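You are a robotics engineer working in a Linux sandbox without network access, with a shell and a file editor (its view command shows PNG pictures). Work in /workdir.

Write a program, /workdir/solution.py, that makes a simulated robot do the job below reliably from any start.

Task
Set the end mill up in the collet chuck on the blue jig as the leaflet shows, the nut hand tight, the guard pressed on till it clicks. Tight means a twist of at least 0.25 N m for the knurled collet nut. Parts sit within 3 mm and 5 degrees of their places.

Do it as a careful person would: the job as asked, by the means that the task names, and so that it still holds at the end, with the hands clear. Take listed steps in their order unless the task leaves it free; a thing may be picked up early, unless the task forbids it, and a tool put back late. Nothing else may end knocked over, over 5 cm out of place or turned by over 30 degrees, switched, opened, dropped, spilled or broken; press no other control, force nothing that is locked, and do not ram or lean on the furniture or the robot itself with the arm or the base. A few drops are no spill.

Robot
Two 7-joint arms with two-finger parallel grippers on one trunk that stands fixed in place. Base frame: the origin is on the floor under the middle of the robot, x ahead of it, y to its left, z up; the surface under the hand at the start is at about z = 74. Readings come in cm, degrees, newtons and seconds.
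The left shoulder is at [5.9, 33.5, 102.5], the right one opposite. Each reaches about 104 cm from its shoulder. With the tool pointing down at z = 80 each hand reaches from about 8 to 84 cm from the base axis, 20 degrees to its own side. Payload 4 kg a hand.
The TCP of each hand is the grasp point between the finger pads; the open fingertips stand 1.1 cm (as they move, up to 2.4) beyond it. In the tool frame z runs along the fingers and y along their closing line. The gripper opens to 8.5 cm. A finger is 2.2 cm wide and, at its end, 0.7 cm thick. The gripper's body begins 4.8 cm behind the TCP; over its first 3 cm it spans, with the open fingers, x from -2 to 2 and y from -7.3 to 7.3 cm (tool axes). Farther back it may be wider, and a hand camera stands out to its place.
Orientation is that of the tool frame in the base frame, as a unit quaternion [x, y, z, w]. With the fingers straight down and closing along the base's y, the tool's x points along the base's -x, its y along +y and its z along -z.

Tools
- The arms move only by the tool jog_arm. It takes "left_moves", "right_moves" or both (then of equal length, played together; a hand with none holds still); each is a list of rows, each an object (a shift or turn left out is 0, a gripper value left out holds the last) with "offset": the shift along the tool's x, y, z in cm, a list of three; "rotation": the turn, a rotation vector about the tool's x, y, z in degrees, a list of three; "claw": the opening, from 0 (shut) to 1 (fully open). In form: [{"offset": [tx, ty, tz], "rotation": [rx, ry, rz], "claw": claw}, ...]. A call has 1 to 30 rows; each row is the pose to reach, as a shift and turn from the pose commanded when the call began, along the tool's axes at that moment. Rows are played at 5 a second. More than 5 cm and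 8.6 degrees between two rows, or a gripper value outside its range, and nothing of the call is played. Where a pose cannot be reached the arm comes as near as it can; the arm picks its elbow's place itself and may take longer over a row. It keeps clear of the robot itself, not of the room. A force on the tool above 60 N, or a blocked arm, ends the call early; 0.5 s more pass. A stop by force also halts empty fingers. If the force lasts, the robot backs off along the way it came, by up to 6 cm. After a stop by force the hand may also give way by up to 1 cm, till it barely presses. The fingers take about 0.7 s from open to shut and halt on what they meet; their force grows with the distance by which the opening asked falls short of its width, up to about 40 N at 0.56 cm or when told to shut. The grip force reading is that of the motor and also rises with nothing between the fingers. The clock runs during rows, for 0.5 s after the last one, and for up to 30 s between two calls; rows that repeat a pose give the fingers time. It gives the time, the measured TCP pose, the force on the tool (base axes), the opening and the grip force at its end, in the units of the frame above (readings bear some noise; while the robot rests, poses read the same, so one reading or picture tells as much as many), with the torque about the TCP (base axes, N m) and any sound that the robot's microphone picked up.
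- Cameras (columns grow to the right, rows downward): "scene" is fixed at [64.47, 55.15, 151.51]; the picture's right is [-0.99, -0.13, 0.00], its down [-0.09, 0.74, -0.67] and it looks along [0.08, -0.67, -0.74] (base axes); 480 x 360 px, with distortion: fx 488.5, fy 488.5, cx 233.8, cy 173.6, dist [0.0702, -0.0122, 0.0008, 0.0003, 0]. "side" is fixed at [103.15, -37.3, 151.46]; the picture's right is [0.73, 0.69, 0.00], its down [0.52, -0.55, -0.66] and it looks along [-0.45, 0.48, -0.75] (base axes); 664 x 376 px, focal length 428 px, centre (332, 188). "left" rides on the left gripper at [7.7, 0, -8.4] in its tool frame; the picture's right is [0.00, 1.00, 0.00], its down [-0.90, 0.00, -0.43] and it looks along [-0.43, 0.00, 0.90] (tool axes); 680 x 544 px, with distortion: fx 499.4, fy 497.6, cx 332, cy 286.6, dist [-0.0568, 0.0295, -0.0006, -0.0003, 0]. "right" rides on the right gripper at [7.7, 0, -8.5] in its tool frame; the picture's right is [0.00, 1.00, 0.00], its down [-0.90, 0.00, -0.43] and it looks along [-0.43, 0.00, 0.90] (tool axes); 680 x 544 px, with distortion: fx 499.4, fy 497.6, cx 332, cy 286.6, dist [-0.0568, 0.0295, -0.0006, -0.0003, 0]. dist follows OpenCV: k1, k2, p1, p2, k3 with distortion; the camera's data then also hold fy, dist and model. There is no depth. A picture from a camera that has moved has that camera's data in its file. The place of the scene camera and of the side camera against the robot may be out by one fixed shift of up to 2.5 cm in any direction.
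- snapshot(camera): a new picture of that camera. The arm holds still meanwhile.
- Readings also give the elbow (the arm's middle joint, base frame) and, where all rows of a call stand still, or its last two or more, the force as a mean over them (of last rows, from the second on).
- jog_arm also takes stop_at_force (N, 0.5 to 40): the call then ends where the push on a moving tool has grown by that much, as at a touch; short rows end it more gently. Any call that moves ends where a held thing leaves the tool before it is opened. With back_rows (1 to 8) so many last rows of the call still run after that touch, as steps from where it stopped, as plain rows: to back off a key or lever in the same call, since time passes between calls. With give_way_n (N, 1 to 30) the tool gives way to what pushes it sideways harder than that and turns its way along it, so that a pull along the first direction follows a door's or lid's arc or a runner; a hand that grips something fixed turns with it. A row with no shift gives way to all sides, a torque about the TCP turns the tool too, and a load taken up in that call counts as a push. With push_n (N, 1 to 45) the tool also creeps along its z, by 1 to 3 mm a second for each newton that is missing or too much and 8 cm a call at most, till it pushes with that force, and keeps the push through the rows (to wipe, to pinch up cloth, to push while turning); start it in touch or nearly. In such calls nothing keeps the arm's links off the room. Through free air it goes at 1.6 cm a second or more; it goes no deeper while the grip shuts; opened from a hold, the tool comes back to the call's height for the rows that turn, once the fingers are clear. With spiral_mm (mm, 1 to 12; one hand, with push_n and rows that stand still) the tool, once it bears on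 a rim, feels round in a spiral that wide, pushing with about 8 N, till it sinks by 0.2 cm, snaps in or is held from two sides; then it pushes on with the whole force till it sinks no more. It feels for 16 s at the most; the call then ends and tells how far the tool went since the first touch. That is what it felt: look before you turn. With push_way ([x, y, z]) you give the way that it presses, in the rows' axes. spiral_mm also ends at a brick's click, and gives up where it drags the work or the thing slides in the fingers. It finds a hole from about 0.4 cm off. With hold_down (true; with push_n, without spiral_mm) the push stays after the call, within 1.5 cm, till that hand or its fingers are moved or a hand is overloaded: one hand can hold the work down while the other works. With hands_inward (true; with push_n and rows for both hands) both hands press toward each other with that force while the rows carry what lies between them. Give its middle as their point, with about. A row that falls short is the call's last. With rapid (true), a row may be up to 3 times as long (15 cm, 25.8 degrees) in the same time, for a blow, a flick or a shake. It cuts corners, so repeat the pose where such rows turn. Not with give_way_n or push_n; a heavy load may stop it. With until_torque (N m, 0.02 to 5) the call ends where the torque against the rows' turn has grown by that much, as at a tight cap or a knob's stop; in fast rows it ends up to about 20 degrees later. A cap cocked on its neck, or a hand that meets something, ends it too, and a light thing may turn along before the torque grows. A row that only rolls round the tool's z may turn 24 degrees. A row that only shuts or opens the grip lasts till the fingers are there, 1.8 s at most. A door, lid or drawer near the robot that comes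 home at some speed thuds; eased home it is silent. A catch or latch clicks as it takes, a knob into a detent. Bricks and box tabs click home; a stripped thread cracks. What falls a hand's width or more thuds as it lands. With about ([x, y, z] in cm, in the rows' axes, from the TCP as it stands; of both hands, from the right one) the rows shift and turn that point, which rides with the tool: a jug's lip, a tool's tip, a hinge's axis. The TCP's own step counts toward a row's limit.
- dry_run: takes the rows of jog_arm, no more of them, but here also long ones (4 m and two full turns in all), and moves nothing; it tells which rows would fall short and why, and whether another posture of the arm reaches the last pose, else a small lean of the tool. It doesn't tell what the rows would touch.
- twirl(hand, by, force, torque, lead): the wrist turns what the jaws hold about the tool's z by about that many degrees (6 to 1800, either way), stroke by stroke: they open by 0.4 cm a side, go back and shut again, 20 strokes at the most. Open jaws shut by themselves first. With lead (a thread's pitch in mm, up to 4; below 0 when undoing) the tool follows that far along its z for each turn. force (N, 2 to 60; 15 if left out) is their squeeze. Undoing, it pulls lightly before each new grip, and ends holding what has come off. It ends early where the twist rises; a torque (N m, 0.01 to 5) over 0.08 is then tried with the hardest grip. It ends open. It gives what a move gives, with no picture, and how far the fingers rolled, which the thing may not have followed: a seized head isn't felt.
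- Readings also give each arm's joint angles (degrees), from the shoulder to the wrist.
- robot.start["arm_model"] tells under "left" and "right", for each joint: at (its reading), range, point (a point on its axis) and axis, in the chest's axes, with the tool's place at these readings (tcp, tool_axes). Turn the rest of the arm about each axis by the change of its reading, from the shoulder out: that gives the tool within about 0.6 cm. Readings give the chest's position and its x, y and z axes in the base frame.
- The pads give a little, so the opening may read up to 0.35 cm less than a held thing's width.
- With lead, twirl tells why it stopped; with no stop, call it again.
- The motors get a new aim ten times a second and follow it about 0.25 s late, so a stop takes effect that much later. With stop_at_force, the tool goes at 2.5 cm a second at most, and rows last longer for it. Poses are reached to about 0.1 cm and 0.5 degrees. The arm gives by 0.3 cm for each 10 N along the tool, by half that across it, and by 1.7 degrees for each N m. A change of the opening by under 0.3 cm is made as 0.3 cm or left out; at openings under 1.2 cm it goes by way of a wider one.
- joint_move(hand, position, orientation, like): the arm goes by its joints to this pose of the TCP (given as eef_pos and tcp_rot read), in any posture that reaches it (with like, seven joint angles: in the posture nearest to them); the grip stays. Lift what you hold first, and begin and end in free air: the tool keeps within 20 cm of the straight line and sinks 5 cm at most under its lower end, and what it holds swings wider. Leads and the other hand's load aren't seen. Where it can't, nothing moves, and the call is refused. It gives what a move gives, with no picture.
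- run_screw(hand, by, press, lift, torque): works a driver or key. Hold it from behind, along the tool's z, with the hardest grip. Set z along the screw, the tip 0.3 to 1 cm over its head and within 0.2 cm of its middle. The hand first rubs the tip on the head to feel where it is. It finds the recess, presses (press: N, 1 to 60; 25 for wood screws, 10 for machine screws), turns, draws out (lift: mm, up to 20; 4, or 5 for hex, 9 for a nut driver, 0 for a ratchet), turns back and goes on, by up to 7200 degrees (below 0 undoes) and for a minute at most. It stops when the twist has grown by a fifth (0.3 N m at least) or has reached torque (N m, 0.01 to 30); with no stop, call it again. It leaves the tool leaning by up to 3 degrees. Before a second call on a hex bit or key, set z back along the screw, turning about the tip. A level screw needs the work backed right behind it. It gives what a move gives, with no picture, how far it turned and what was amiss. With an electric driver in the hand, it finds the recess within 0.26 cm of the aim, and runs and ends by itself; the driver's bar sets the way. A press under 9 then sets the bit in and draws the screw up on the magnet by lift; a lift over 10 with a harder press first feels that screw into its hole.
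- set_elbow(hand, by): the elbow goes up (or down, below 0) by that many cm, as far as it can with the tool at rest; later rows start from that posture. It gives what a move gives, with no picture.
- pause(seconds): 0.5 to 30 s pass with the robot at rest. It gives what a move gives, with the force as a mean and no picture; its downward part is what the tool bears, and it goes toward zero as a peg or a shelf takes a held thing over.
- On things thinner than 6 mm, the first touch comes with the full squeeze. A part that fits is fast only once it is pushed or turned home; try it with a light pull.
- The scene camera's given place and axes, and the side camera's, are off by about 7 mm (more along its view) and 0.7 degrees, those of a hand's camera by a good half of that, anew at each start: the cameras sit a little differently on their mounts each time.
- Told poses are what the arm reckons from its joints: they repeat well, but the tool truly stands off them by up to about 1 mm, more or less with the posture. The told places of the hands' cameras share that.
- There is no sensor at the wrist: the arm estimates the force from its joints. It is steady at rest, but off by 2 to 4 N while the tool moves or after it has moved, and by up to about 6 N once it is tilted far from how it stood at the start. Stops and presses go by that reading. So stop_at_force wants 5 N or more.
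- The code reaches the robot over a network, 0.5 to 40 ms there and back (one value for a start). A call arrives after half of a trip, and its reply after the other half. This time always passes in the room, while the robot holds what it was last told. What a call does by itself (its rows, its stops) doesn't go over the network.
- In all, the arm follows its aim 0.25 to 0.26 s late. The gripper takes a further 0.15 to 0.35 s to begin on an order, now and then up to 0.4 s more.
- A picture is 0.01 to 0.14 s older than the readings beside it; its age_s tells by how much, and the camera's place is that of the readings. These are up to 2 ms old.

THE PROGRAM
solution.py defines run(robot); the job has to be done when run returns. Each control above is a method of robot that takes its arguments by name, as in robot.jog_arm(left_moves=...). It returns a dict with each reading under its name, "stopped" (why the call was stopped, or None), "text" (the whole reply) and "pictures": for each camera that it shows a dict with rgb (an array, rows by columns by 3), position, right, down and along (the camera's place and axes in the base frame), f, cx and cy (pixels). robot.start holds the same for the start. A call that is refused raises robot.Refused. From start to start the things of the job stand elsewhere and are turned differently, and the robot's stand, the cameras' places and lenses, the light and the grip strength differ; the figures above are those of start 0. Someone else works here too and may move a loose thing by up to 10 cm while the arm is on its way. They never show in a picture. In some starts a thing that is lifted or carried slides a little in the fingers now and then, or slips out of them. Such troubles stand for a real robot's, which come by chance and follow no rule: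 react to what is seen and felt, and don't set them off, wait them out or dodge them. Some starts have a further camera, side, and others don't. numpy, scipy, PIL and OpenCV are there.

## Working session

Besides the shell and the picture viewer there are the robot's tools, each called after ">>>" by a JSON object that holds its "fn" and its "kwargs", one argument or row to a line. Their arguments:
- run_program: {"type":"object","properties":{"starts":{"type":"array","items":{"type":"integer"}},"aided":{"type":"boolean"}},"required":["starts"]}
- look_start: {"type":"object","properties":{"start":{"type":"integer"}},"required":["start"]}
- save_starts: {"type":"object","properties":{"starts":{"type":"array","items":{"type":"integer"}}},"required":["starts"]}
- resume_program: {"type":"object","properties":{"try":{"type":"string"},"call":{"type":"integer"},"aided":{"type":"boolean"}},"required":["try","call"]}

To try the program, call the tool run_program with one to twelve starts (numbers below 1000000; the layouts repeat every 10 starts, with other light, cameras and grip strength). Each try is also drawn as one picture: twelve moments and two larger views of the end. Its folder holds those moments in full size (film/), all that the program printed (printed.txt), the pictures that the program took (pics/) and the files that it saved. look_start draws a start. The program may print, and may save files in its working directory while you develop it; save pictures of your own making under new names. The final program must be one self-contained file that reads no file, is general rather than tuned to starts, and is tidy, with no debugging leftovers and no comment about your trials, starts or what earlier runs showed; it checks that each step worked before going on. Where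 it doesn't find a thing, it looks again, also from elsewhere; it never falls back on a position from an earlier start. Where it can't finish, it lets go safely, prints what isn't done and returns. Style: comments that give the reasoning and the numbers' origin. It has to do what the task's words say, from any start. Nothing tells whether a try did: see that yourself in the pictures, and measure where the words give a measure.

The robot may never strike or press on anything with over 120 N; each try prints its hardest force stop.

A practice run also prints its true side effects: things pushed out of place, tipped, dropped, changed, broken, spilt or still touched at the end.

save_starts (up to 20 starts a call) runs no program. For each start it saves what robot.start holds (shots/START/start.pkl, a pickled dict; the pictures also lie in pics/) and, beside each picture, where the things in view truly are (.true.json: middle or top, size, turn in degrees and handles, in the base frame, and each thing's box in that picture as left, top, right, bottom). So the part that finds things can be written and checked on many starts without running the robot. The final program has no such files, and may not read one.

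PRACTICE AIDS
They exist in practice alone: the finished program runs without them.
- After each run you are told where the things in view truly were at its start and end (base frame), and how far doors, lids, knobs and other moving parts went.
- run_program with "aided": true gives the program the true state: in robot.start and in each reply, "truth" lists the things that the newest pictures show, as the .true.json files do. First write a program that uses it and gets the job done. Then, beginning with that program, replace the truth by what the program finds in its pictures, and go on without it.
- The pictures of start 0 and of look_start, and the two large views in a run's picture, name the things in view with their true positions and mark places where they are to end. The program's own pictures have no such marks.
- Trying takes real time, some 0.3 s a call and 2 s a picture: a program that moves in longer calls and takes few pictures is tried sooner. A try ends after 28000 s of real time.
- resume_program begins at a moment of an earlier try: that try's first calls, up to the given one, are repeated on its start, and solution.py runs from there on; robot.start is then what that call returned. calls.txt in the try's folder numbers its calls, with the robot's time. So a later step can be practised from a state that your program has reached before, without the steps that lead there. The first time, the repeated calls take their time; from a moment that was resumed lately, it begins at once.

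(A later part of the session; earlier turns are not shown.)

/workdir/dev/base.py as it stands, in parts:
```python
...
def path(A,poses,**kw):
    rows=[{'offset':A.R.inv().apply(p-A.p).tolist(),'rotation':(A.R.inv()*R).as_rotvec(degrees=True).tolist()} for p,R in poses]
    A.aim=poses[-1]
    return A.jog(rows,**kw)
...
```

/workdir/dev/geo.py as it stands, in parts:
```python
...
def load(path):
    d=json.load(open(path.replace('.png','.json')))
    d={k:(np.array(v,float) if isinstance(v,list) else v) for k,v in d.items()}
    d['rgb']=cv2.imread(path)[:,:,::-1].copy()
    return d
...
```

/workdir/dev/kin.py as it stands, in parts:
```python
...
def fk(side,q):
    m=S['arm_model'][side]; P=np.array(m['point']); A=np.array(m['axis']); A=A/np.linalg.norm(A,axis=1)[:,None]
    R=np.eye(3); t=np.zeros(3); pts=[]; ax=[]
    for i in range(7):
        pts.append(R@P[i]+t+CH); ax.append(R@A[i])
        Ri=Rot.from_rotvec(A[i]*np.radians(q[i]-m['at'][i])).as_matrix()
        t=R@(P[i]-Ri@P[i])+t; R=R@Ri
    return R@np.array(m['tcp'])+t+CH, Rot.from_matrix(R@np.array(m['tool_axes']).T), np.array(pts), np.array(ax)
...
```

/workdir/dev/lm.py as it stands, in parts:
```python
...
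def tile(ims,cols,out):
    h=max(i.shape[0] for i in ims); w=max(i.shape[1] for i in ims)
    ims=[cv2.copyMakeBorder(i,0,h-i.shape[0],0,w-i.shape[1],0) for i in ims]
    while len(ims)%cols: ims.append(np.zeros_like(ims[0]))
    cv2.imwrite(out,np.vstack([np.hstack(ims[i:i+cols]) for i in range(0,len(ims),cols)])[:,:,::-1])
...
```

View /tmp/a.png

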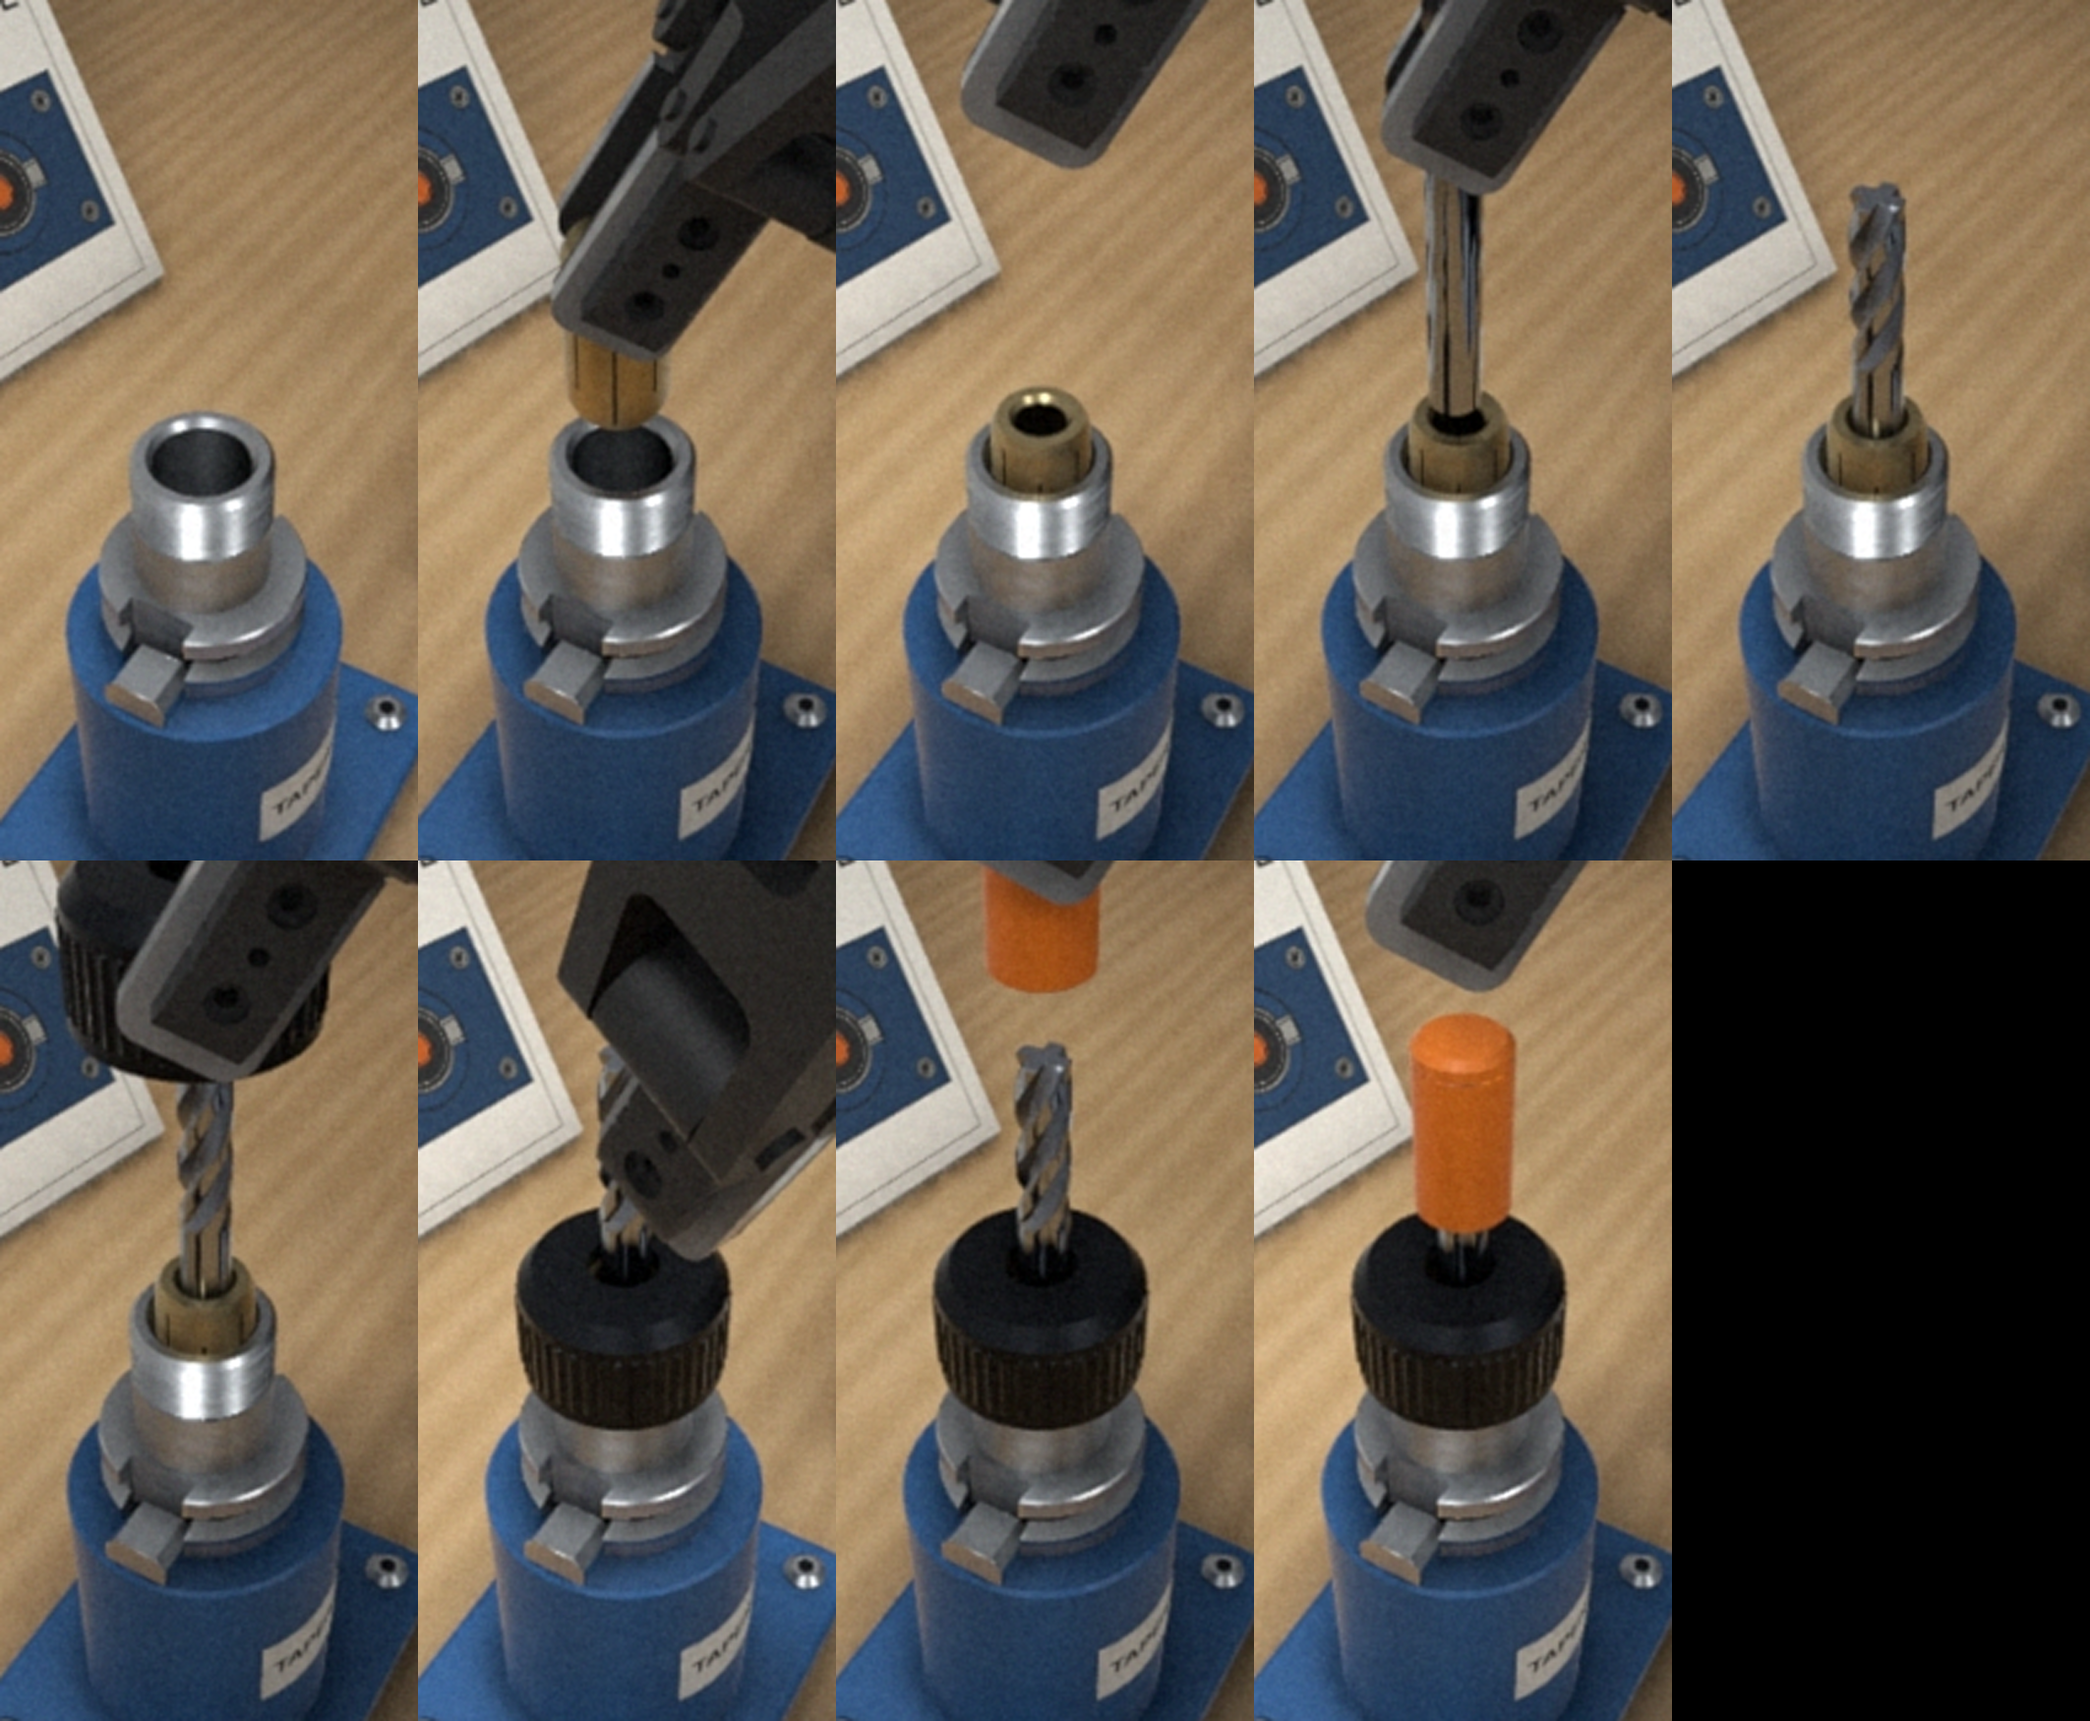

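View /tmp/b.png

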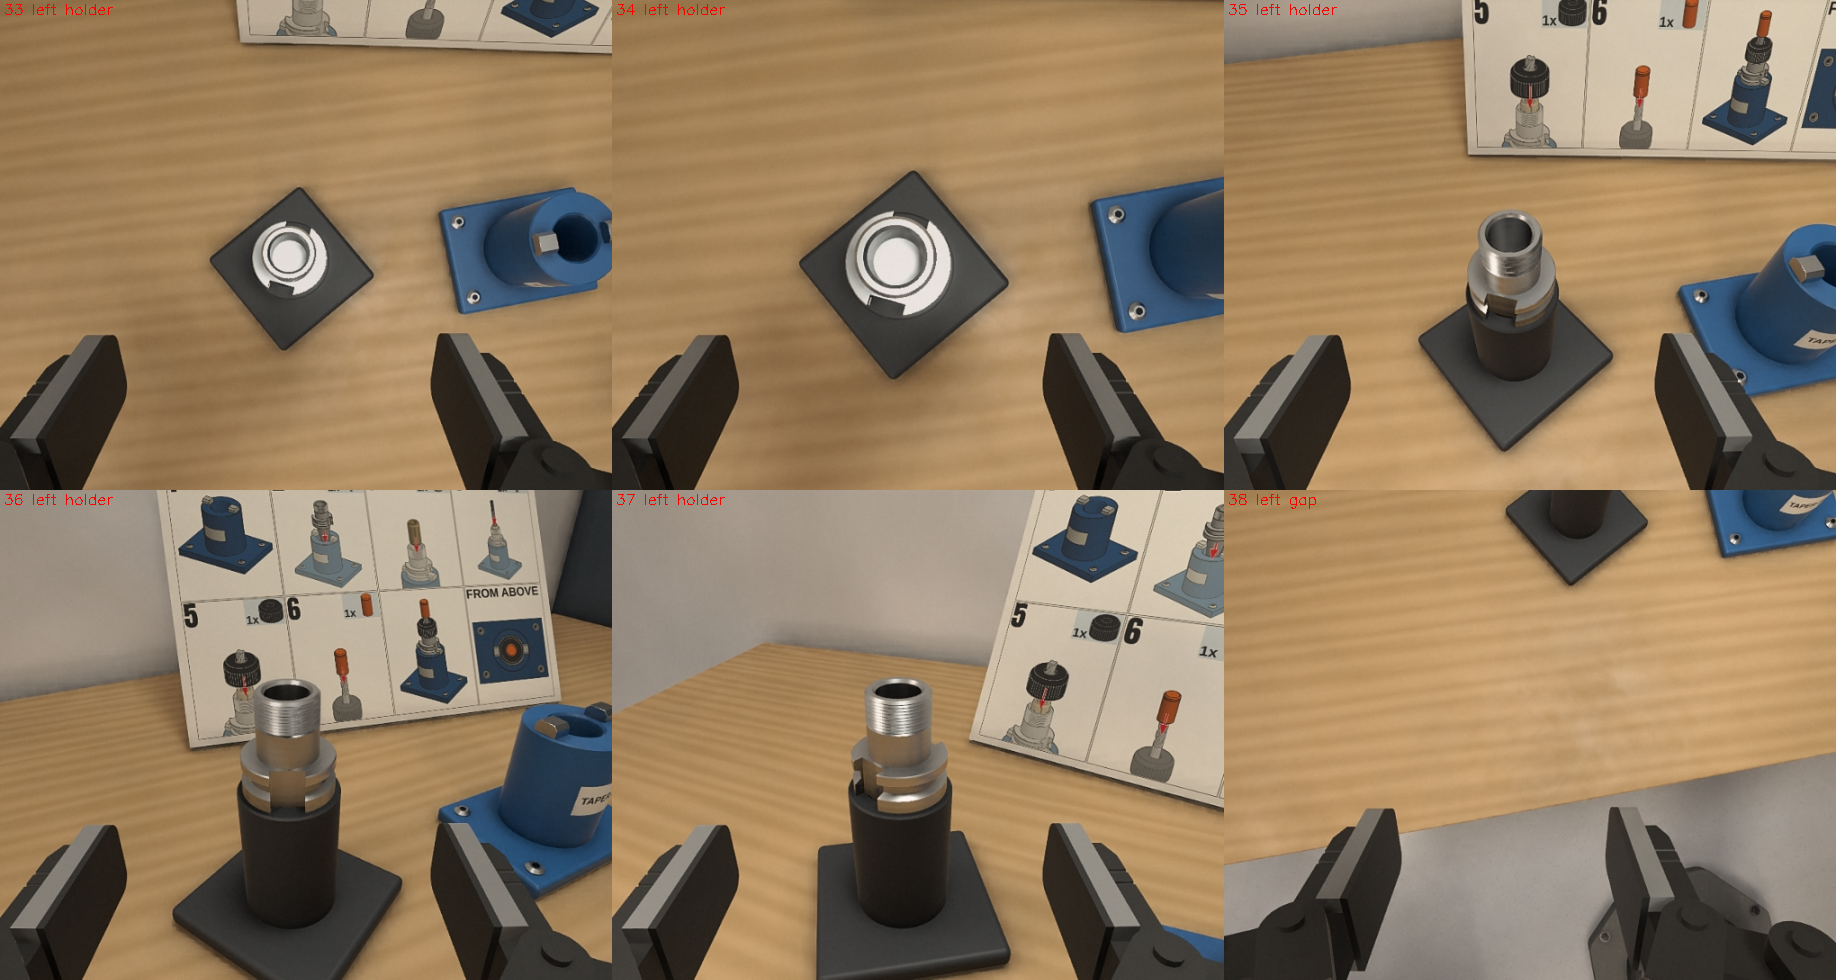

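```bash
cd /workdir; python3 - <<'E'
import pickle,numpy as np,json
np.set_printoptions(suppress=True,precision=3,linewidth=200)
S=pickle.load(open('shots/0/start.pkl','rb'))
print(S.keys())
for k,v in S['arm_model']['right'].items(): print(k,np.array(v))
print({k:(v if k!='rgb' else v.shape) for k,v in S['pictures']['right'].items()})
for n in range(10):
    S=pickle.load(open(f'shots/{n}/start.pkl','rb'))
    T={}
    for cam in S['pictures']:
        for t in json.load(open(f'shots/{n}/pics/000_{cam}.true.json'))['things']: T[t['name']]=t
    print(n,list(S['pictures']),S['chest position'],S['left_eef_pos'],S['right_eef_pos'],S['right_elbow'],S['left_elbow'])
    print('    ',{k.split()[-1]:(t['centre'][:2],t['yaw']) for k,t in T.items()})
E
cat runs/013_start0/printed.txt | head -50; cat runs/014_start0/printed.txt | head -40
```

```text
dict_keys(['stopped', 'text', 'time_s', 'left_eef_pos', 'left_tcp_rot', 'left_ft_force', 'left_moment', 'left_finger_gap', 'left_gripper_force', 'left_joint angles', 'left_elbow', 'right_eef_pos', 'right_tcp_rot', 'right_ft_force', 'right_moment', 'right_finger_gap', 'right_gripper_force', 'right_joint angles', 'right_elbow', 'chest position', 'chest axes', 'pictures', 'arm_model'])
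at [-24.79  33.51 -64.35  84.87  30.25  80.48 139.13]
range [[-175.  175.]
 [-126.  126.]
 [-175.  175.]
 [   2.  145.]
 [-175.  175.]
 [-117.  117.]
 [-175.  175.]]
point [[  6.   -33.   -12.84]
 [  5.77 -33.49   0.  ]
 [ 16.05 -38.94  17.54]
 [ 26.28 -43.36  35.4 ]
 [ 41.54 -29.49  32.31]
 [ 49.45 -22.66  30.58]
 [ 49.45 -22.61  13.83]]
axis [[ 0.     0.     1.   ]
 [ 0.419  0.908  0.   ]
 [-0.501  0.232 -0.834]
 [-0.501  0.708  0.498]
 [-0.748 -0.644  0.164]
 [-0.652  0.758  0.001]
 [-0.001 -0.002  1.   ]]
slides [False False False False False False False]
tcp [ 49.47 -22.58  -0.37]
tool_axes [[-1.     0.003 -0.001]
 [ 0.003  1.     0.002]
 [ 0.001  0.002 -1.   ]]
{'position': array([ 41.73, -22.61, 110.58]), 'right': array([0.002, 1.   , 0.003]), 'down': array([ 0.903, -0.003,  0.431]), 'along': array([ 0.431,  0.002, -0.903]), 'f': 499.4, 'cx': 332.0, 'cy': 286.6, 'fy': 497.6, 'dist': array([-0.057,  0.029, -0.001, -0.   ,  0.   ]), 'model': 'radial', 'age_s': 0.047, 'rgb': (544, 680, 3)}
0 ['scene', 'right', 'left', 'side'] [0.01, 0.01, 102.48] [49.91, 21.54, 103.97] [49.47, -22.6, 102.11] [26.31, -43.39, 137.89] [22.72, 36.0, 141.0]
     {'holder': ([74.9, 21.2], -26.0), 'collet': ([68.7, -11.5], -83.0), 'mill': ([69.5, -17.4], -83.0), 'nut': ([59.6, -6.4], -118.0), 'guard': ([70.2, -23.4], -83.0), 'block': ([69.5, -17.4], -83.0), 'stand': ([74.9, 21.2], -61.0)}
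1 ['scene', 'right', 'left', 'side'] [-0.01, 0.01, 102.49] [43.42, 15.09, 111.25] [41.42, -20.03, 110.07] [18.18, -41.3, 141.92] [17.21, 32.39, 143.0]
     {'holder': ([73.4, 25.1], -70.0), 'collet': ([69.5, -16.3], -78.0), 'mill': ([70.7, -22.2], -78.0), 'nut': ([57.8, -5.0], -102.0), 'guard': ([71.9, -28.1], -78.0)}
2 ['scene', 'right', 'left', 'side'] [0.01, -0.01, 102.49] [44.74, 10.63, 104.99] [46.25, -28.54, 108.99] [20.89, -47.2, 139.19] [22.0, 31.71, 141.41]
     {'holder': ([61.9, 11.6], -78.0), 'collet': ([73.5, -10.9], -96.0), 'mill': ([72.9, -16.9], -96.0), 'nut': ([65.1, -18.5], -63.0), 'guard': ([72.4, -22.9], -96.0), 'stand': ([61.9, 11.6], -113.0), 'block': ([72.9, -16.9], -96.0)}
3 ['scene', 'right', 'left', 'side'] [0.01, 0.01, 102.47] [44.99, 9.59, 112.45] [46.68, -27.8, 105.19] [22.51, -47.7, 138.31] [20.3, 29.01, 141.89]
     {'holder': ([59.3, 8.9], -52.0), 'collet': ([75.5, -14.8], -99.0), 'mill': ([74.6, -20.7], -99.0), 'nut': ([65.1, -7.9], -117.0), 'guard': ([73.6, -26.6], -99.0), 'stand': ([59.3, 8.9], -87.0), 'block': ([74.6, -20.7], -99.0)}
4 ['scene', 'right', 'left', 'side'] [0.0, 0.0, 102.48] [53.23, 10.87, 102.04] [52.27, -34.66, 102.31] [25.2, -50.59, 135.51] [28.79, 30.11, 137.81]
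     {'holder': ([71.7, 22.3], -89.0), 'collet': ([70.7, -13.5], -98.0), 'mill': ([69.9, -19.4], -98.0), 'nut': ([62.1, -22.7], -81.0), 'guard': ([69.1, -25.4], -98.0), 'stand': ([71.7, 22.3], -124.0), 'block': ([69.9, -19.4], -98.0)}
5 ['scene', 'right', 'left', 'side'] [0.01, 0.02, 102.49] [43.8, 13.87, 111.86] [47.32, -26.68, 105.68] [22.91, -46.41, 138.62] [18.2, 32.0, 142.81]
     {'holder': ([60.3, 9.2], -76.0), 'collet': ([71.1, -17.0], -60.0), 'mill': ([74.1, -22.2], -60.0), 'nut': ([60.9, -13.2], -106.0), 'guard': ([77.1, -27.4], -60.0), 'stand': ([60.3, 9.2], -111.0), 'block': ([74.1, -22.2], -60.0)}
6 ['scene', 'right', 'left', 'side'] [-0.01, -0.01, 102.47] [45.43, 7.4, 108.14] [44.89, -30.62, 105.3] [21.6, -51.81, 136.7] [20.99, 27.22, 141.4]
     {'holder': ([59.8, 10.0], -61.0), 'collet': ([71.9, -20.1], -87.0), 'mill': ([72.2, -26.1], -87.0), 'nut': ([63.5, -18.1], -114.0), 'guard': ([72.5, -32.1], -87.0), 'stand': ([59.8, 10.0], -96.0), 'block': ([72.2, -26.1], -87.0)}
7 ['scene', 'right', 'left', 'side'] [-0.02, -0.01, 102.49] [43.42, 15.17, 110.83] [47.18, -27.0, 105.93] [23.4, -47.61, 138.0] [17.1, 32.48, 143.09]
     {'holder': ([68.9, 16.4], -74.0), 'collet': ([69.4, -20.4], -64.0), 'mill': ([72.1, -25.8], -64.0), 'nut': ([68.1, -11.4], -129.0), 'guard': ([74.7, -31.2], -64.0), 'block': ([72.1, -25.8], -64.0), 'stand': ([68.9, 16.4], -109.0)}
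8 ['scene', 'right', 'left', 'side'] [0.01, 0.01, 102.48] [45.28, 7.92, 105.93] [38.7, -24.87, 110.84] [19.51, -49.7, 138.71] [21.91, 28.5, 141.2]
     {'holder': ([63.8, 19.0], -46.0), 'collet': ([71.0, -13.8], -98.0), 'mill': ([70.1, -19.7], -98.0), 'nut': ([56.5, -14.6], -81.0), 'guard': ([69.3, -25.7], -98.0), 'stand': ([63.8, 19.0], -81.0)}
9 ['scene', 'right', 'left', 'side'] [-0.0, 0.01, 102.47] [44.81, 10.39, 104.4] [39.03, -24.26, 112.25] [15.91, -45.49, 141.41] [22.6, 31.81, 141.18]
     {'holder': ([60.8, 16.1], -77.0), 'collet': ([73.4, -14.5], -106.0), 'mill': ([71.8, -20.3], -106.0), 'nut': ([56.0, -6.5], -89.0), 'guard': ([70.2, -26.1], -106.0), 'stand': ([60.8, 16.1], -112.0)}
   >> ['the right upper arm leant on something, up to 31 N', 'stops so far: 1', 'stopped in row 7 (right hand): the arm was blocked (upper arm on something outside)']
obs r 23.6 p [ 52.56 -17.96 106.02] e [ 5.28 -4.93 -4.36] F [3.2 1.1 0. ] Mz 0.19 g 8.51 0.1 q [-67  30 -89 123  28   9  -6]
   >> ['stops so far: 1']
   >> ['stops so far: 1']
 l 25.5 p [ 54.95  17.92 100.05] e [-0.05 -0.08  0.05] F [-0.2  0.6  0.2] Mz -0.24 g 8.51 0.1 q [-16  22 -53 107  50  43 -64]
   >> ['stops so far: 1']
   >> ['stops so far: 1']
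 l 28.4 p [55.02 18.03 99.94] e [ 0.02  0.03 -0.06] F [-0.8 -0.8  0.6] Mz 0.0 g 3.04 0.0 q [-16  22 -53 107  50  43 -64]
   >> ['stops so far: 1']
   >> ['stops so far: 1']
 l 33.8 p [50.01 17.96 99.99] e [ 0.01 -0.04 -0.01] F [ 0.3 -1.9  0.8] Mz -0.08 g 8.51 0.0 q [-25  46 -81  86  43  83  34]
   >> ['stops so far: 1']
   >> ['stops so far: 1']
 l 36.3 p [50.02 18.02 99.98] e [ 0.02  0.02 -0.02] F [-0.2 -1.4  0.6] Mz -0.08 g 5.5 0.1 q [-25  46 -81  85  43  83  35]
   >> ['stops so far: 1']
   >> ['stops so far: 1']
 l 38.7 p [ 50.05  17.97 100.08] e [ 0.05 -0.03  0.08] F [-0.3 -1.1 -1. ] Mz -0.21 g 3.04 0.0 q [-26  46 -82  85  43  83  35]
   >> ['stops so far: 1']
   >> ['stops so far: 1']
 l 41.0 p [49.91 18.03 99.99] e [-0.09  0.03 -0.01] F [-0.1 -1.2 -0.7] Mz -0.18 g 1.02 0.0 q [-25  46 -81  86  43  83  35]
 r 19.8 p [ 61.95 -20.03 103.96] e [-0.05 -0.03 -0.04] F [1.5 0.8 0.3] Mz -0.15 g 8.51 0.1 q [-22  27 -54  93  41  46 -36]
 l 10.3 p [ 61.98  20.01 103.98] e [-0.02  0.01 -0.02] F [-0.3  1.2 -0.1] Mz -0.21 g 8.51 0.1 q [-23  27 -55  93  41  46 -36]
{'stopped': None, 'text': 'right hand would fall short: row 2 (row 2: joint 4 at its end (1 is at the shoulder); short by 14.0 cm and 0.0 degrees; no clear posture reaches the last pose from here)', 'right hand would fall short': 'row 2 (row 2: joint 4 at its end (1 is at the shoulder); short by 14.0 cm and 0.0 degrees; no clear posture reaches the last pose from here)', 'pictures': {}}
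{'stopped': None, 'text': 'every row is in reach', 'every row is in reach': '', 'pictures': {}}
 r 21.4 p [ 67.97 -14.94  97.97] e [-0.03  0.06 -0.03] F [ 0.9 -0.2  1.5] Mz 0.04 g 8.51 0.1 q [ -9  38 -46  85  50  45 -44]
 r 23.3 p [71.96  2.04 97.95] e [-0.04  0.04 -0.05] F [ 1.  -0.2  1.4] Mz 0.1 g 8.51 0.0 q [ 10  50 -42  60  41  52 -20]
 r 24.2 p [72.    2.01 98.98] e [ 0.    0.01 -0.02] F [ 0.5 -0.2  0.8] Mz 0.13 g 8.51 0.0 q [  9  50 -43  59  42  53 -20]
140.2]
right_eef_pos: [72.02, 1.99, 99.02]
right_tcp_rot: [0.933, 0.251, 0.248, -0.067]
right_ft_force: [0.8, 0.0, 0.4]
right_moment: [0.09, 0.24, 0.18]
right_finger_gap: 8.51
right_gripper_force: 0.0
right_joint angles: [19.1, 44.6, -18.2, 59.8, 16.4, 47.7, -6.7]
right_elbow: [34.0, -23.91, 132.6]
chest position: [0.01, 0.01, 102.48]
chest axes: [[1.0, 0.0, 0.0], [0.0, 1.0, 0.0], [0.0, 0.0, 1.0]]
Traceback (most recent call last):
  File "solution.py", line 86, in run
    L.jm(*view([62,-8,108],40,-85,108),like=[-30,50,-45,110,60,40,-45]); L.show('obs',1)
    ~~~~^^^^^^^^^^^^^^^^^^^^^^^^^^^^^^^^^^^^^^^^^^^^^^^^^^^^^^^^^^^^^^^
  File "solution.py", line 50, in jm
    rep=s.r.joint_move(hand=s.side,position=list(map(float,p)),orientation=R.as_quat().tolist(),like=list(like)); s.sync(rep)
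Refused: it found no way there; nothing moved
```

```bash
cd /workdir; df -h . | tail -1; du -sh runs; cat runs/011_start10/printed.txt | tail -30 | cut -c1-200; cat runs/011_start10/calls.txt | tail -5 | cut -c1-300; ls runs/012_start10 runs/012_start10/pics | head -30; python3 - <<'E'
import sys; sys.path.insert(0,'dev')
from kin import *
np.set_printoptions(suppress=True,precision=3,linewidth=200)
for s in ('left','right'):
    p,R,P,A=fk(s,np.zeros(7)); print(p,R.as_matrix(),P,A,sep='\n')
E
```

```text
/dev/vda        252G  2.0G   80G   3% /
463M	runs
70 70.1 [-0.17, 0.15, 0.08] [3.6 0.2 1. ] 4.16 -131.0 [86.8, 89.4] -92.0
65 65.0 [-0.28, 0.07, 0.13] [ 3.6 -0.7  1.4] 4.07 -131.0 [86.8, 89.4] -92.0
60 60.5 [-0.13, -0.18, 0.75] [ 4.7 -0.9  0.4] 4.07 -133.0 [86.8, 89.4] -92.0
55 54.5 [-0.19, -0.29, 0.61] [ 3.7 -1.6 -0.4] 4.12 -134.0 [86.8, 89.4] -92.0
50 50.2 [-0.24, -0.3, 0.4] [ 2.5 -1.3  0.7] 4.16 -135.0 [86.8, 89.4] -92.0
45 45.0 [-0.04, -0.31, 0.25] [ 2.7 -1.8 -0.4] 4.2 -135.0 [86.8, 89.4] -92.0
40 39.5 [-0.21, -0.24, 0.03] [ 3.2 -1.1 -0.3] 4.16 -135.0 [86.8, 89.4] -92.0
35 34.4 [0.07, -0.3, -0.1] [ 1.1 -1.9 -0.6] 4.12 -135.0 [86.8, 89.4] -92.0
30 30.6 [-0.03, -0.47, 0.14] [ 3.  -2.2 -0.4] 4.05 -135.0 [86.8, 89.4] -92.0
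25 25.1 [0.02, -0.47, 0.49] [ 1.5 -4.3  0.4] 4.12 -135.0 [86.8, 89.4] -92.0
20 20.1 [0.05, -0.35, 0.64] [ 2.3 -5.3  0.6] 4.16 -135.0 [86.8, 89.4] -92.0
15 15.2 [0.0, -0.39, 0.32] [ 3.6 -4.   1. ] 4.2 -136.0 [86.8, 89.4] -92.0
10 9.6 [0.11, -0.11, 0.35] [ 1.8 -4.8  1.7] 4.2 -136.0 [86.8, 89.4] -92.0
5 4.8 [0.26, -0.39, -0.01] [ 0.6 -3.5  0.8] 4.12 -136.0 [86.8, 89.4] -92.0
0 0.3 [-0.11, -0.6, -0.03] [-0.3 -2.3 -0.3] 4.07 -136.0 [86.8, 89.4] -92.0
-5 -4.8 [-0.22, -0.28, 0.69] [-0.3 -4.4  0.7] 4.07 -136.0 [86.8, 89.4] -92.0
-10 -10.2 [-0.09, -0.32, 0.5] [-0.2 -4.5  0. ] 4.16 -136.0 [86.8, 89.4] -92.0
-15 -14.9 [-0.1, -0.44, 0.4] [-0.5 -3.3 -1. ] 4.2 -136.0 [86.8, 89.4] -92.0
169 250.4 s snapshot
170 251.3 s jog_arm
171 251.3 s snapshot
172 252.2 s jog_arm
173 252.2 s snapshot
runs/012_start10:
calls.txt
film
film.png
log.pkl
pics
printed.txt
solution.py

runs/012_start10/pics:
209_left.json
209_left.png
211_right.json
211_right.png
218_right.json
218_right.png
220_right.json
220_right.png
221_left.json
221_left.png
224_right.json
224_right.png
226_right.json
226_right.png
228_right.json
228_right.png
230_right.json
230_right.png
232_right.json
232_right.png
[  5.994  32.876 206.939]
[[-1. -0. -0.]
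 [ 0. -1.  0.]
 [-0.  0.  1.]]
[[  6.01   33.01   89.64 ]
 [  6.005  33.546 102.48 ]
 [  6.014  34.189 123.52 ]
 [  6.009  33.543 144.553]
 [  6.003  32.908 165.399]
 [  6.003  32.894 175.989]
 [  5.997  32.877 192.739]]
[[ 0.  0. -1.]
 [ 0.  1.  0.]
 [-0. -0.  1.]
 [ 0.  1. -0.]
 [-0. -0.  1.]
 [ 0.  1. -0.]
 [-0.  0.  1.]]
[  6.019 -32.86  206.946]
[[-1. -0. -0.]
 [ 0. -1. -0.]
 [-0. -0.  1.]]
[[  6.01  -32.99   89.64 ]
 [  6.007 -33.531 102.48 ]
 [  6.01  -34.168 123.519]
 [  6.012 -33.534 144.561]
 [  6.015 -32.894 165.403]
 [  6.013 -32.88  175.995]
 [  6.014 -32.856 192.746]]
[[ 0.  0.  1.]
 [ 0.  1.  0.]
 [ 0.  0. -1.]
 [-0.  1.  0.]
 [-0.  0. -1.]
 [-0.  1.  0.]
 [ 0.  0. -1.]]
```

```bash
mkdir -p /workdir/src && cd /workdir
cat > src/10_head.py <<'E'
"""Sets an end mill up in the collet chuck on the blue jig.

Lengths are in cm, angles in degrees, forces in N; poses are 4 x 4 matrices.
"""
import itertools
from collections import namedtuple

import cv2
import numpy as np
from scipy.ndimage import map_coordinates
from scipy.optimize import least_squares
from scipy.spatial.transform import Rotation

UP = np.array([0.0, 0.0, 1.0])
TABLE = 74.0                    # height of the table top, as the task gives it


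class Trouble(Exception):
    """A step did not work out; the message says how."""


# --------------------------------------------------------------------------- poses

def frame(place=(0, 0, 0), axes=np.eye(3)):
    pose = np.eye(4)
    pose[:3, :3], pose[:3, 3] = axes, place
    return pose


def rotation(vector):
    return Rotation.from_rotvec(vector, degrees=True).as_matrix()


def turn_of(axes):
    """The rotation vector of a rotation matrix."""
    return Rotation.from_matrix(axes).as_rotvec(degrees=True)


def unit(vector):
    return vector / (np.linalg.norm(vector, axis=-1, keepdims=True) + 1e-12)


def apply(pose, points):
    return np.asarray(points, float) @ pose[:3, :3].T + pose[:3, 3]


def inverse(pose):
    return frame(-pose[:3, :3].T @ pose[:3, 3], pose[:3, :3].T)


def shifted(pose, by):
    return frame(pose[:3, 3] + by, pose[:3, :3])


def turned(pose, vector, pivot):
    """The pose, turned by a rotation vector about a point (both in the base frame)."""
    turn = rotation(vector)
    return frame(pivot + turn @ (pose[:3, 3] - pivot), turn @ pose[:3, :3])


def between(first, last, share):
    """The pose that far along the straight way from one pose to another."""
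    turn = turn_of(last[:3, :3] @ first[:3, :3].T)
    return frame(first[:3, 3] + share * (last[:3, 3] - first[:3, 3]),
                 rotation(share * turn) @ first[:3, :3])


def apart(first, last):
    """Distance and angle between two poses."""
    step = inverse(first) @ last
    return np.linalg.norm(step[:3, 3]), np.linalg.norm(turn_of(step[:3, :3]))


def swing_to(start, goal):
    """The shortest rotation vector that takes one direction into another."""
    normal = np.cross(start, goal)
    return unit(normal) * np.degrees(np.arctan2(np.linalg.norm(normal), np.dot(start, goal)))


def level(heading):
    return np.array([np.cos(np.radians(heading)), np.sin(np.radians(heading)), 0.0])


def heading_of(vector):
    return np.degrees(np.arctan2(vector[1], vector[0]))


def wrap(angle, period=360):
    return (angle + period / 2) % period - period / 2


def tool_axes(heading, tilt):
    """Fingers leaning by tilt from straight down toward heading, closing line level, camera on top."""
    z = np.sin(np.radians(tilt)) * level(heading) - np.cos(np.radians(tilt)) * UP
    y = level(heading - 90)
    return np.column_stack([np.cross(y, z), y, z])


def steps(reach, step):
    """Even steps from -reach to reach, through zero."""
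    return step * np.arange(-round(reach / step), round(reach / step) + 1)


def grid(*spans):
    """All sums of steps along some directions; a span is (direction, reach, step)."""
    shifts = np.zeros((1, 3))
    for direction, reach, step in spans:
        shifts = (shifts[:, None] + np.outer(steps(reach, step), direction)).reshape(-1, 3)
    return shifts

E
cat > src/20_shapes.py <<'E'

# --------------------------------------------------------------------------- shapes

class Box:
    def __init__(self, low, high):
        low, high = np.minimum(low, high), np.maximum(low, high)
        self.middle, self.half = (low + high) / 2, (high - low) / 2
        self.radius = np.linalg.norm(self.half)

    def distance(self, points):
        """Signed distance from the surface, negative inside."""
        beyond = np.abs(points - self.middle) - self.half
        return np.linalg.norm(np.maximum(beyond, 0), axis=-1) + np.minimum(beyond.max(-1), 0)

    def skin(self, spacing):
        """Points all over the surface."""
        lines = [np.linspace(-h, h, int(np.ceil(2 * h / spacing)) + 1) for h in self.half]
        points = np.stack(np.meshgrid(*lines), -1).reshape(-1, 3) + self.middle
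        return points[self.distance(points) > -1e-6]


class Turned:
    """A body of revolution about z. The outside and the bore are lists of (z, radius), z rising."""

    def __init__(self, outside, bore=((0, -9),)):
        self.outside, self.bore = np.array(outside, float).T, np.array(bore, float).T
        self.low, self.high = self.outside[0, [0, -1]]
        self.middle = UP * (self.low + self.high) / 2
        self.radius = np.hypot((self.high - self.low) / 2, self.outside[1].max())

    def distance(self, points):
        r, z = np.hypot(points[..., 0], points[..., 1]), points[..., 2]
        across = np.maximum(r - np.interp(z, *self.outside), np.interp(z, *self.bore) - r)
        along = np.maximum(self.low - z, z - self.high)
        return np.hypot(np.maximum(across, 0), np.maximum(along, 0)) + np.minimum(np.maximum(across, along), 0)

    def skin(self, spacing):
        heights = np.linspace(self.low, self.high, int(np.ceil((self.high - self.low) / spacing)) + 1)
        return np.vstack([circle(z, np.interp(z, *self.outside), spacing)[0] for z in heights])


def circle(z, radius, spacing, middle=(0, 0)):
    """Points on a level circle, and the step from each to the next."""
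    count = max(12, int(2 * np.pi * radius / spacing))
    around = np.exp(2j * np.pi * np.arange(count) / count)
    points, onward = complex(*middle) + radius * around, radius * around * 2j * np.pi / count
    return np.c_[points.real, points.imag, np.full(count, z)], np.c_[onward.real, onward.imag, np.zeros(count)]


def line(start, end, spacing):
    start, end = np.array(start, float), np.array(end, float)
    count = max(2, int(np.linalg.norm(end - start) / spacing))
    onward = np.tile((end - start) / count, (count, 1))
    return start + onward * (np.arange(count)[:, None] + 0.5), onward


def rectangle(x, y, z):
    """The four sides of a level rectangle with these half sizes."""
    corners = [(x, y, z), (-x, y, z), (-x, -y, z), (x, -y, z)]
    return list(zip(corners, corners[1:] + corners[:1]))


class Shape:
    """What a thing fills (solids) and the edges that a picture shows of it.

    rings are (z, radius) or (z, radius, x, y); flanks are (z0, r0, z1, r1), stretches of a round
    side whose outline depends on where it is seen from; lines are pairs of end points.
    """

    def __init__(self, solids, rings=(), flanks=(), lines=(), spacing=0.15):
        self.solids, self.flanks, self.spacing = solids, flanks, spacing
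        self.edges = [circle(ring[0], ring[1], spacing, ring[2:] or (0, 0)) for ring in rings]
        self.edges += [line(*ends, spacing) for ends in lines]
        self.skin = np.vstack([solid.skin(0.8) for solid in solids])

    def outline(self, eye):
        """Points on the edges as seen from eye (in the shape's frame), and the step along each."""
        edges, away = list(self.edges), np.hypot(eye[0], eye[1])
        for z0, r0, z1, r1 in self.flanks:
            # The line of sight grazes the cone where the cone's radius, carried on to the eye's
            # height, is the eye's distance from the axis times the cosine of the angle round it.
            cosine = (r0 + (r1 - r0) * (eye[2] - z0) / (z1 - z0)) / max(away, 1e-6)
            for side in (-1, 1) if abs(cosine) < 1 else ():
                outward = level(heading_of(eye) + side * np.degrees(np.arccos(cosine)))
                edges.append(line(r0 * outward + z0 * UP, r1 * outward + z1 * UP, self.spacing))
        return np.vstack([edge[0] for edge in edges]), np.vstack([edge[1] for edge in edges])


Body = namedtuple("Body", "shape pose")


def hidden(points, eye, bodies):
    """Which of the points the bodies hide from eye."""
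    ways, lengths = unit(eye - points), np.linalg.norm(eye - points, axis=1)
    covered = np.zeros(len(points), bool)
    for shape, pose in bodies:
        starts, local_ways = apply(inverse(pose), points), ways @ pose[:3, :3]
        for solid in shape.solids:
            # Only the stretch of each ray within the solid's bounding ball is sampled.
            nearest = ((solid.middle - starts) * local_ways).sum(1)
            chord = solid.radius ** 2 - ((solid.middle - starts) ** 2).sum(1) + nearest ** 2
            half = np.sqrt(np.maximum(chord, 0))
            first, last = np.maximum(nearest - half, 0.05), np.minimum(nearest + half, lengths)
            rays = np.flatnonzero((last > first) & ~covered)
            along = first[rays, None] + np.outer((last - first)[rays], np.linspace(0, 1, 28) ** 1.5)
            samples = starts[rays, None] + along[..., None] * local_ways[rays, None]
            covered[rays] = solid.distance(samples).min(1, initial=1) < -0.03
    return covered


def clearance(points, bodies):
    """The least distance of the points from the table and from the bodies."""
    gaps = [points[..., 2].min() - TABLE]
    for shape, pose in bodies:
        local = apply(inverse(pose), points)
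        gaps += [solid.distance(local).min() for solid in shape.solids]
    return min(gaps)

E
cat > src/40_vision.py <<'E'

# --------------------------------------------------------------------------- seeing

class View:
    """One picture, freed of distortion, with its camera's pose and the hands that stand in it."""

    def __init__(self, picture, hands=()):
        self.lens = np.array([[picture["f"], 0, picture["cx"]],
                              [0, picture.get("fy", picture["f"]), picture["cy"]], [0, 0, 1.0]])
        rgb = np.asarray(picture["rgb"], np.float32)
        self.size = np.array(rgb.shape[1::-1])
        maps = cv2.initUndistortRectifyMap(self.lens, np.array(picture.get("dist", np.zeros(5)), float),
                                           None, self.lens, rgb.shape[1::-1], cv2.CV_32FC1)
        self.rgb = np.clip(cv2.remap(rgb, *maps, cv2.INTER_CUBIC, borderMode=cv2.BORDER_REPLICATE), 0, 255)
        axes = np.column_stack([picture["right"], picture["down"], picture["along"]])
        self.told = frame(picture["position"], Rotation.from_matrix(axes).as_matrix())
        self.pose, self.hands = self.told, list(hands)

        # Edges as the colour structure tensor: its trace is the squared contrast, and the complex
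        # number (xx - yy) + 2i xy carries twice the edge's direction. Neither depends on which side
        # is the brighter one, which on shiny metal changes with the view.
        smooth = cv2.GaussianBlur(np.sqrt(self.rgb + 20), (0, 0), 1.0)
        dy, dx = np.gradient(smooth, axis=(0, 1))
        self.contrast = (dx * dx + dy * dy).sum(2)
        self.doubled = ((dx + 1j * dy) ** 2).sum(2).astype(np.complex64)
        # The median stands for the camera's grain and the wood's figure; an edge has to beat both.
        self.edginess = self.doubled / (self.contrast + 9 * np.median(self.contrast))

    def project(self, points, pose=None):
        """Pixels of points of the base frame, as complex numbers: column + i row."""
        local = apply(inverse(self.pose if pose is None else pose), points) @ self.lens.T
        return (local[..., 0] + 1j * local[..., 1]) / np.maximum(local[..., 2], 0.1)

    def point_at(self, pixels, height):
        """Where the rays through these pixels reach a height."""
        pixels = np.asarray(pixels)
        rays = np.stack([pixels.real, pixels.imag, np.ones(pixels.shape)], -1)
        rays = rays @ (self.pose[:3, :3] @ np.linalg.inv(self.lens)).T
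        return self.pose[:3, 3] + rays * ((height - self.pose[2, 3]) / rays[..., 2:])

    def contains(self, pixels, margin=4):
        return ((pixels.real > margin) & (pixels.real < self.size[0] - margin - 1)
                & (pixels.imag > margin) & (pixels.imag < self.size[1] - margin - 1))

    def outline(self, body, others):
        """The body's visible edge points (base frame), their normals and their lengths in the picture."""
        eye = self.pose[:3, 3]
        points, onward = body.shape.outline(apply(inverse(body.pose), eye))
        points, onward = apply(body.pose, points), onward @ body.pose[:3, :3].T
        seen = self.contains(self.project(points)) & (points[:, 2] > TABLE - 0.3)
        seen[seen] = ~hidden(points[seen], eye, [body, *others, *self.hands])
        points, onward = points[seen], onward[seen]
        along = self.project(points + onward / 2) - self.project(points - onward / 2)
        return points, 1j * along / (abs(along) + 1e-9), abs(along)

    def agreement(self, pixels, normals):
        """1 where a clear edge with that normal runs through the pixel, 0 on plain ground, -1 across an edge."""
        columns = np.clip(np.rint(pixels.real).astype(int), 0, self.size[0] - 1)
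        rows = np.clip(np.rint(pixels.imag).astype(int), 0, self.size[1] - 1)
        return (self.edginess[rows, columns] * np.conj(normals) ** 2).real * self.contains(pixels, 1)

    def matches(self, body, others, reach):
        """Pairs each outline point with the nearest clear edge within reach pixels along its normal."""
        points, normals, lengths = self.outline(body, others)
        offsets = steps(reach + 0.5, 0.5)
        probes = self.project(points)[:, None] + normals[:, None] * offsets
        where = [probes.imag, probes.real]
        strength = np.sqrt(np.maximum(0, map_coordinates(self.contrast, where, order=1) + (
            map_coordinates(self.doubled, where, order=1) * np.conj(normals[:, None]) ** 2).real))
        before, here, after = strength[:, :-2], strength[:, 1:-1], strength[:, 2:]
        merit = np.maximum(self.agreement(probes[:, 1:-1], normals[:, None]), 0) * (here >= before) * (here > after)
        best = np.arange(len(points)), (merit * np.exp(-(offsets[1:-1] / reach) ** 2)).argmax(1)
        peak = 0.25 * (before - after)[best] / np.minimum((before - 2 * here + after)[best], -1e-9)
        found = probes[:, 1:-1][best] + normals * np.clip(peak, -0.5, 0.5)
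        return Matches(apply(inverse(body.pose), points), found, normals, merit[best] * np.sqrt(lengths / 3))


class Matches(namedtuple("Matches", "points pixels normals weights")):
    def misses(self, view, pose, camera=None):
        """How far the outline of a body at this pose lies off the edges found, in weighted pixels."""
        off = ((view.project(apply(pose, self.points), camera) - self.pixels) * np.conj(self.normals)).real
        # Least squares of this is a Cauchy loss of 0.7 px: a wrongly paired edge hardly pulls.
        return self.weights * np.sign(off) * 0.7 * np.sqrt(np.log1p((off / 0.7) ** 2))


def scores(views, body, others, shifts=np.zeros((1, 3))):
    """The mean agreement along the body's outline in the views, for each shift of the body."""
    total, length = np.zeros(len(shifts)), 30.0     # the head start keeps scraps of outline from scoring
    for view in views:
        points, normals, lengths = view.outline(body, others)
        total += view.agreement(view.project(points + shifts[:, None]), normals) @ lengths
        length += lengths.sum()
    return total / length


def search(views, shape, poses, shifts, others):
    """The best of the poses, each tried at all the shifts, and its score."""
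    table = np.array([scores(views, Body(shape, pose), others, shifts) for pose in poses])
    which, shift = np.unravel_index(table.argmax(), table.shape)
    return shifted(poses[which], shifts[shift]), table.max()


def refine(views, body, others, slack, pivot=None):
    """Fits the body's pose to the edges next to its outline; gives the pose and its score.

    slack: how far the body may be expected to shift along and turn about its own three axes.
    """
    start, slack = body.pose, np.array(slack, float)
    pivot = start[:3, 3] if pivot is None else pivot

    def posed(change):
        change = change * slack
        return shifted(turned(start, start[:3, :3] @ change[3:], pivot), start[:3, :3] @ change[:3])

    change = np.zeros(6)
    for reach in (4, 3, 2):
        pairs = [(view, view.matches(Body(body.shape, posed(change)), others, reach)) for view in views]
        change = least_squares(lambda x: np.concatenate([x] + [m.misses(view, posed(x)) for view, m in pairs]),
                               change, max_nfev=12).x
    return posed(change), scores(views, Body(body.shape, posed(change)), others)[0]

E
```

```text
(no output)
```

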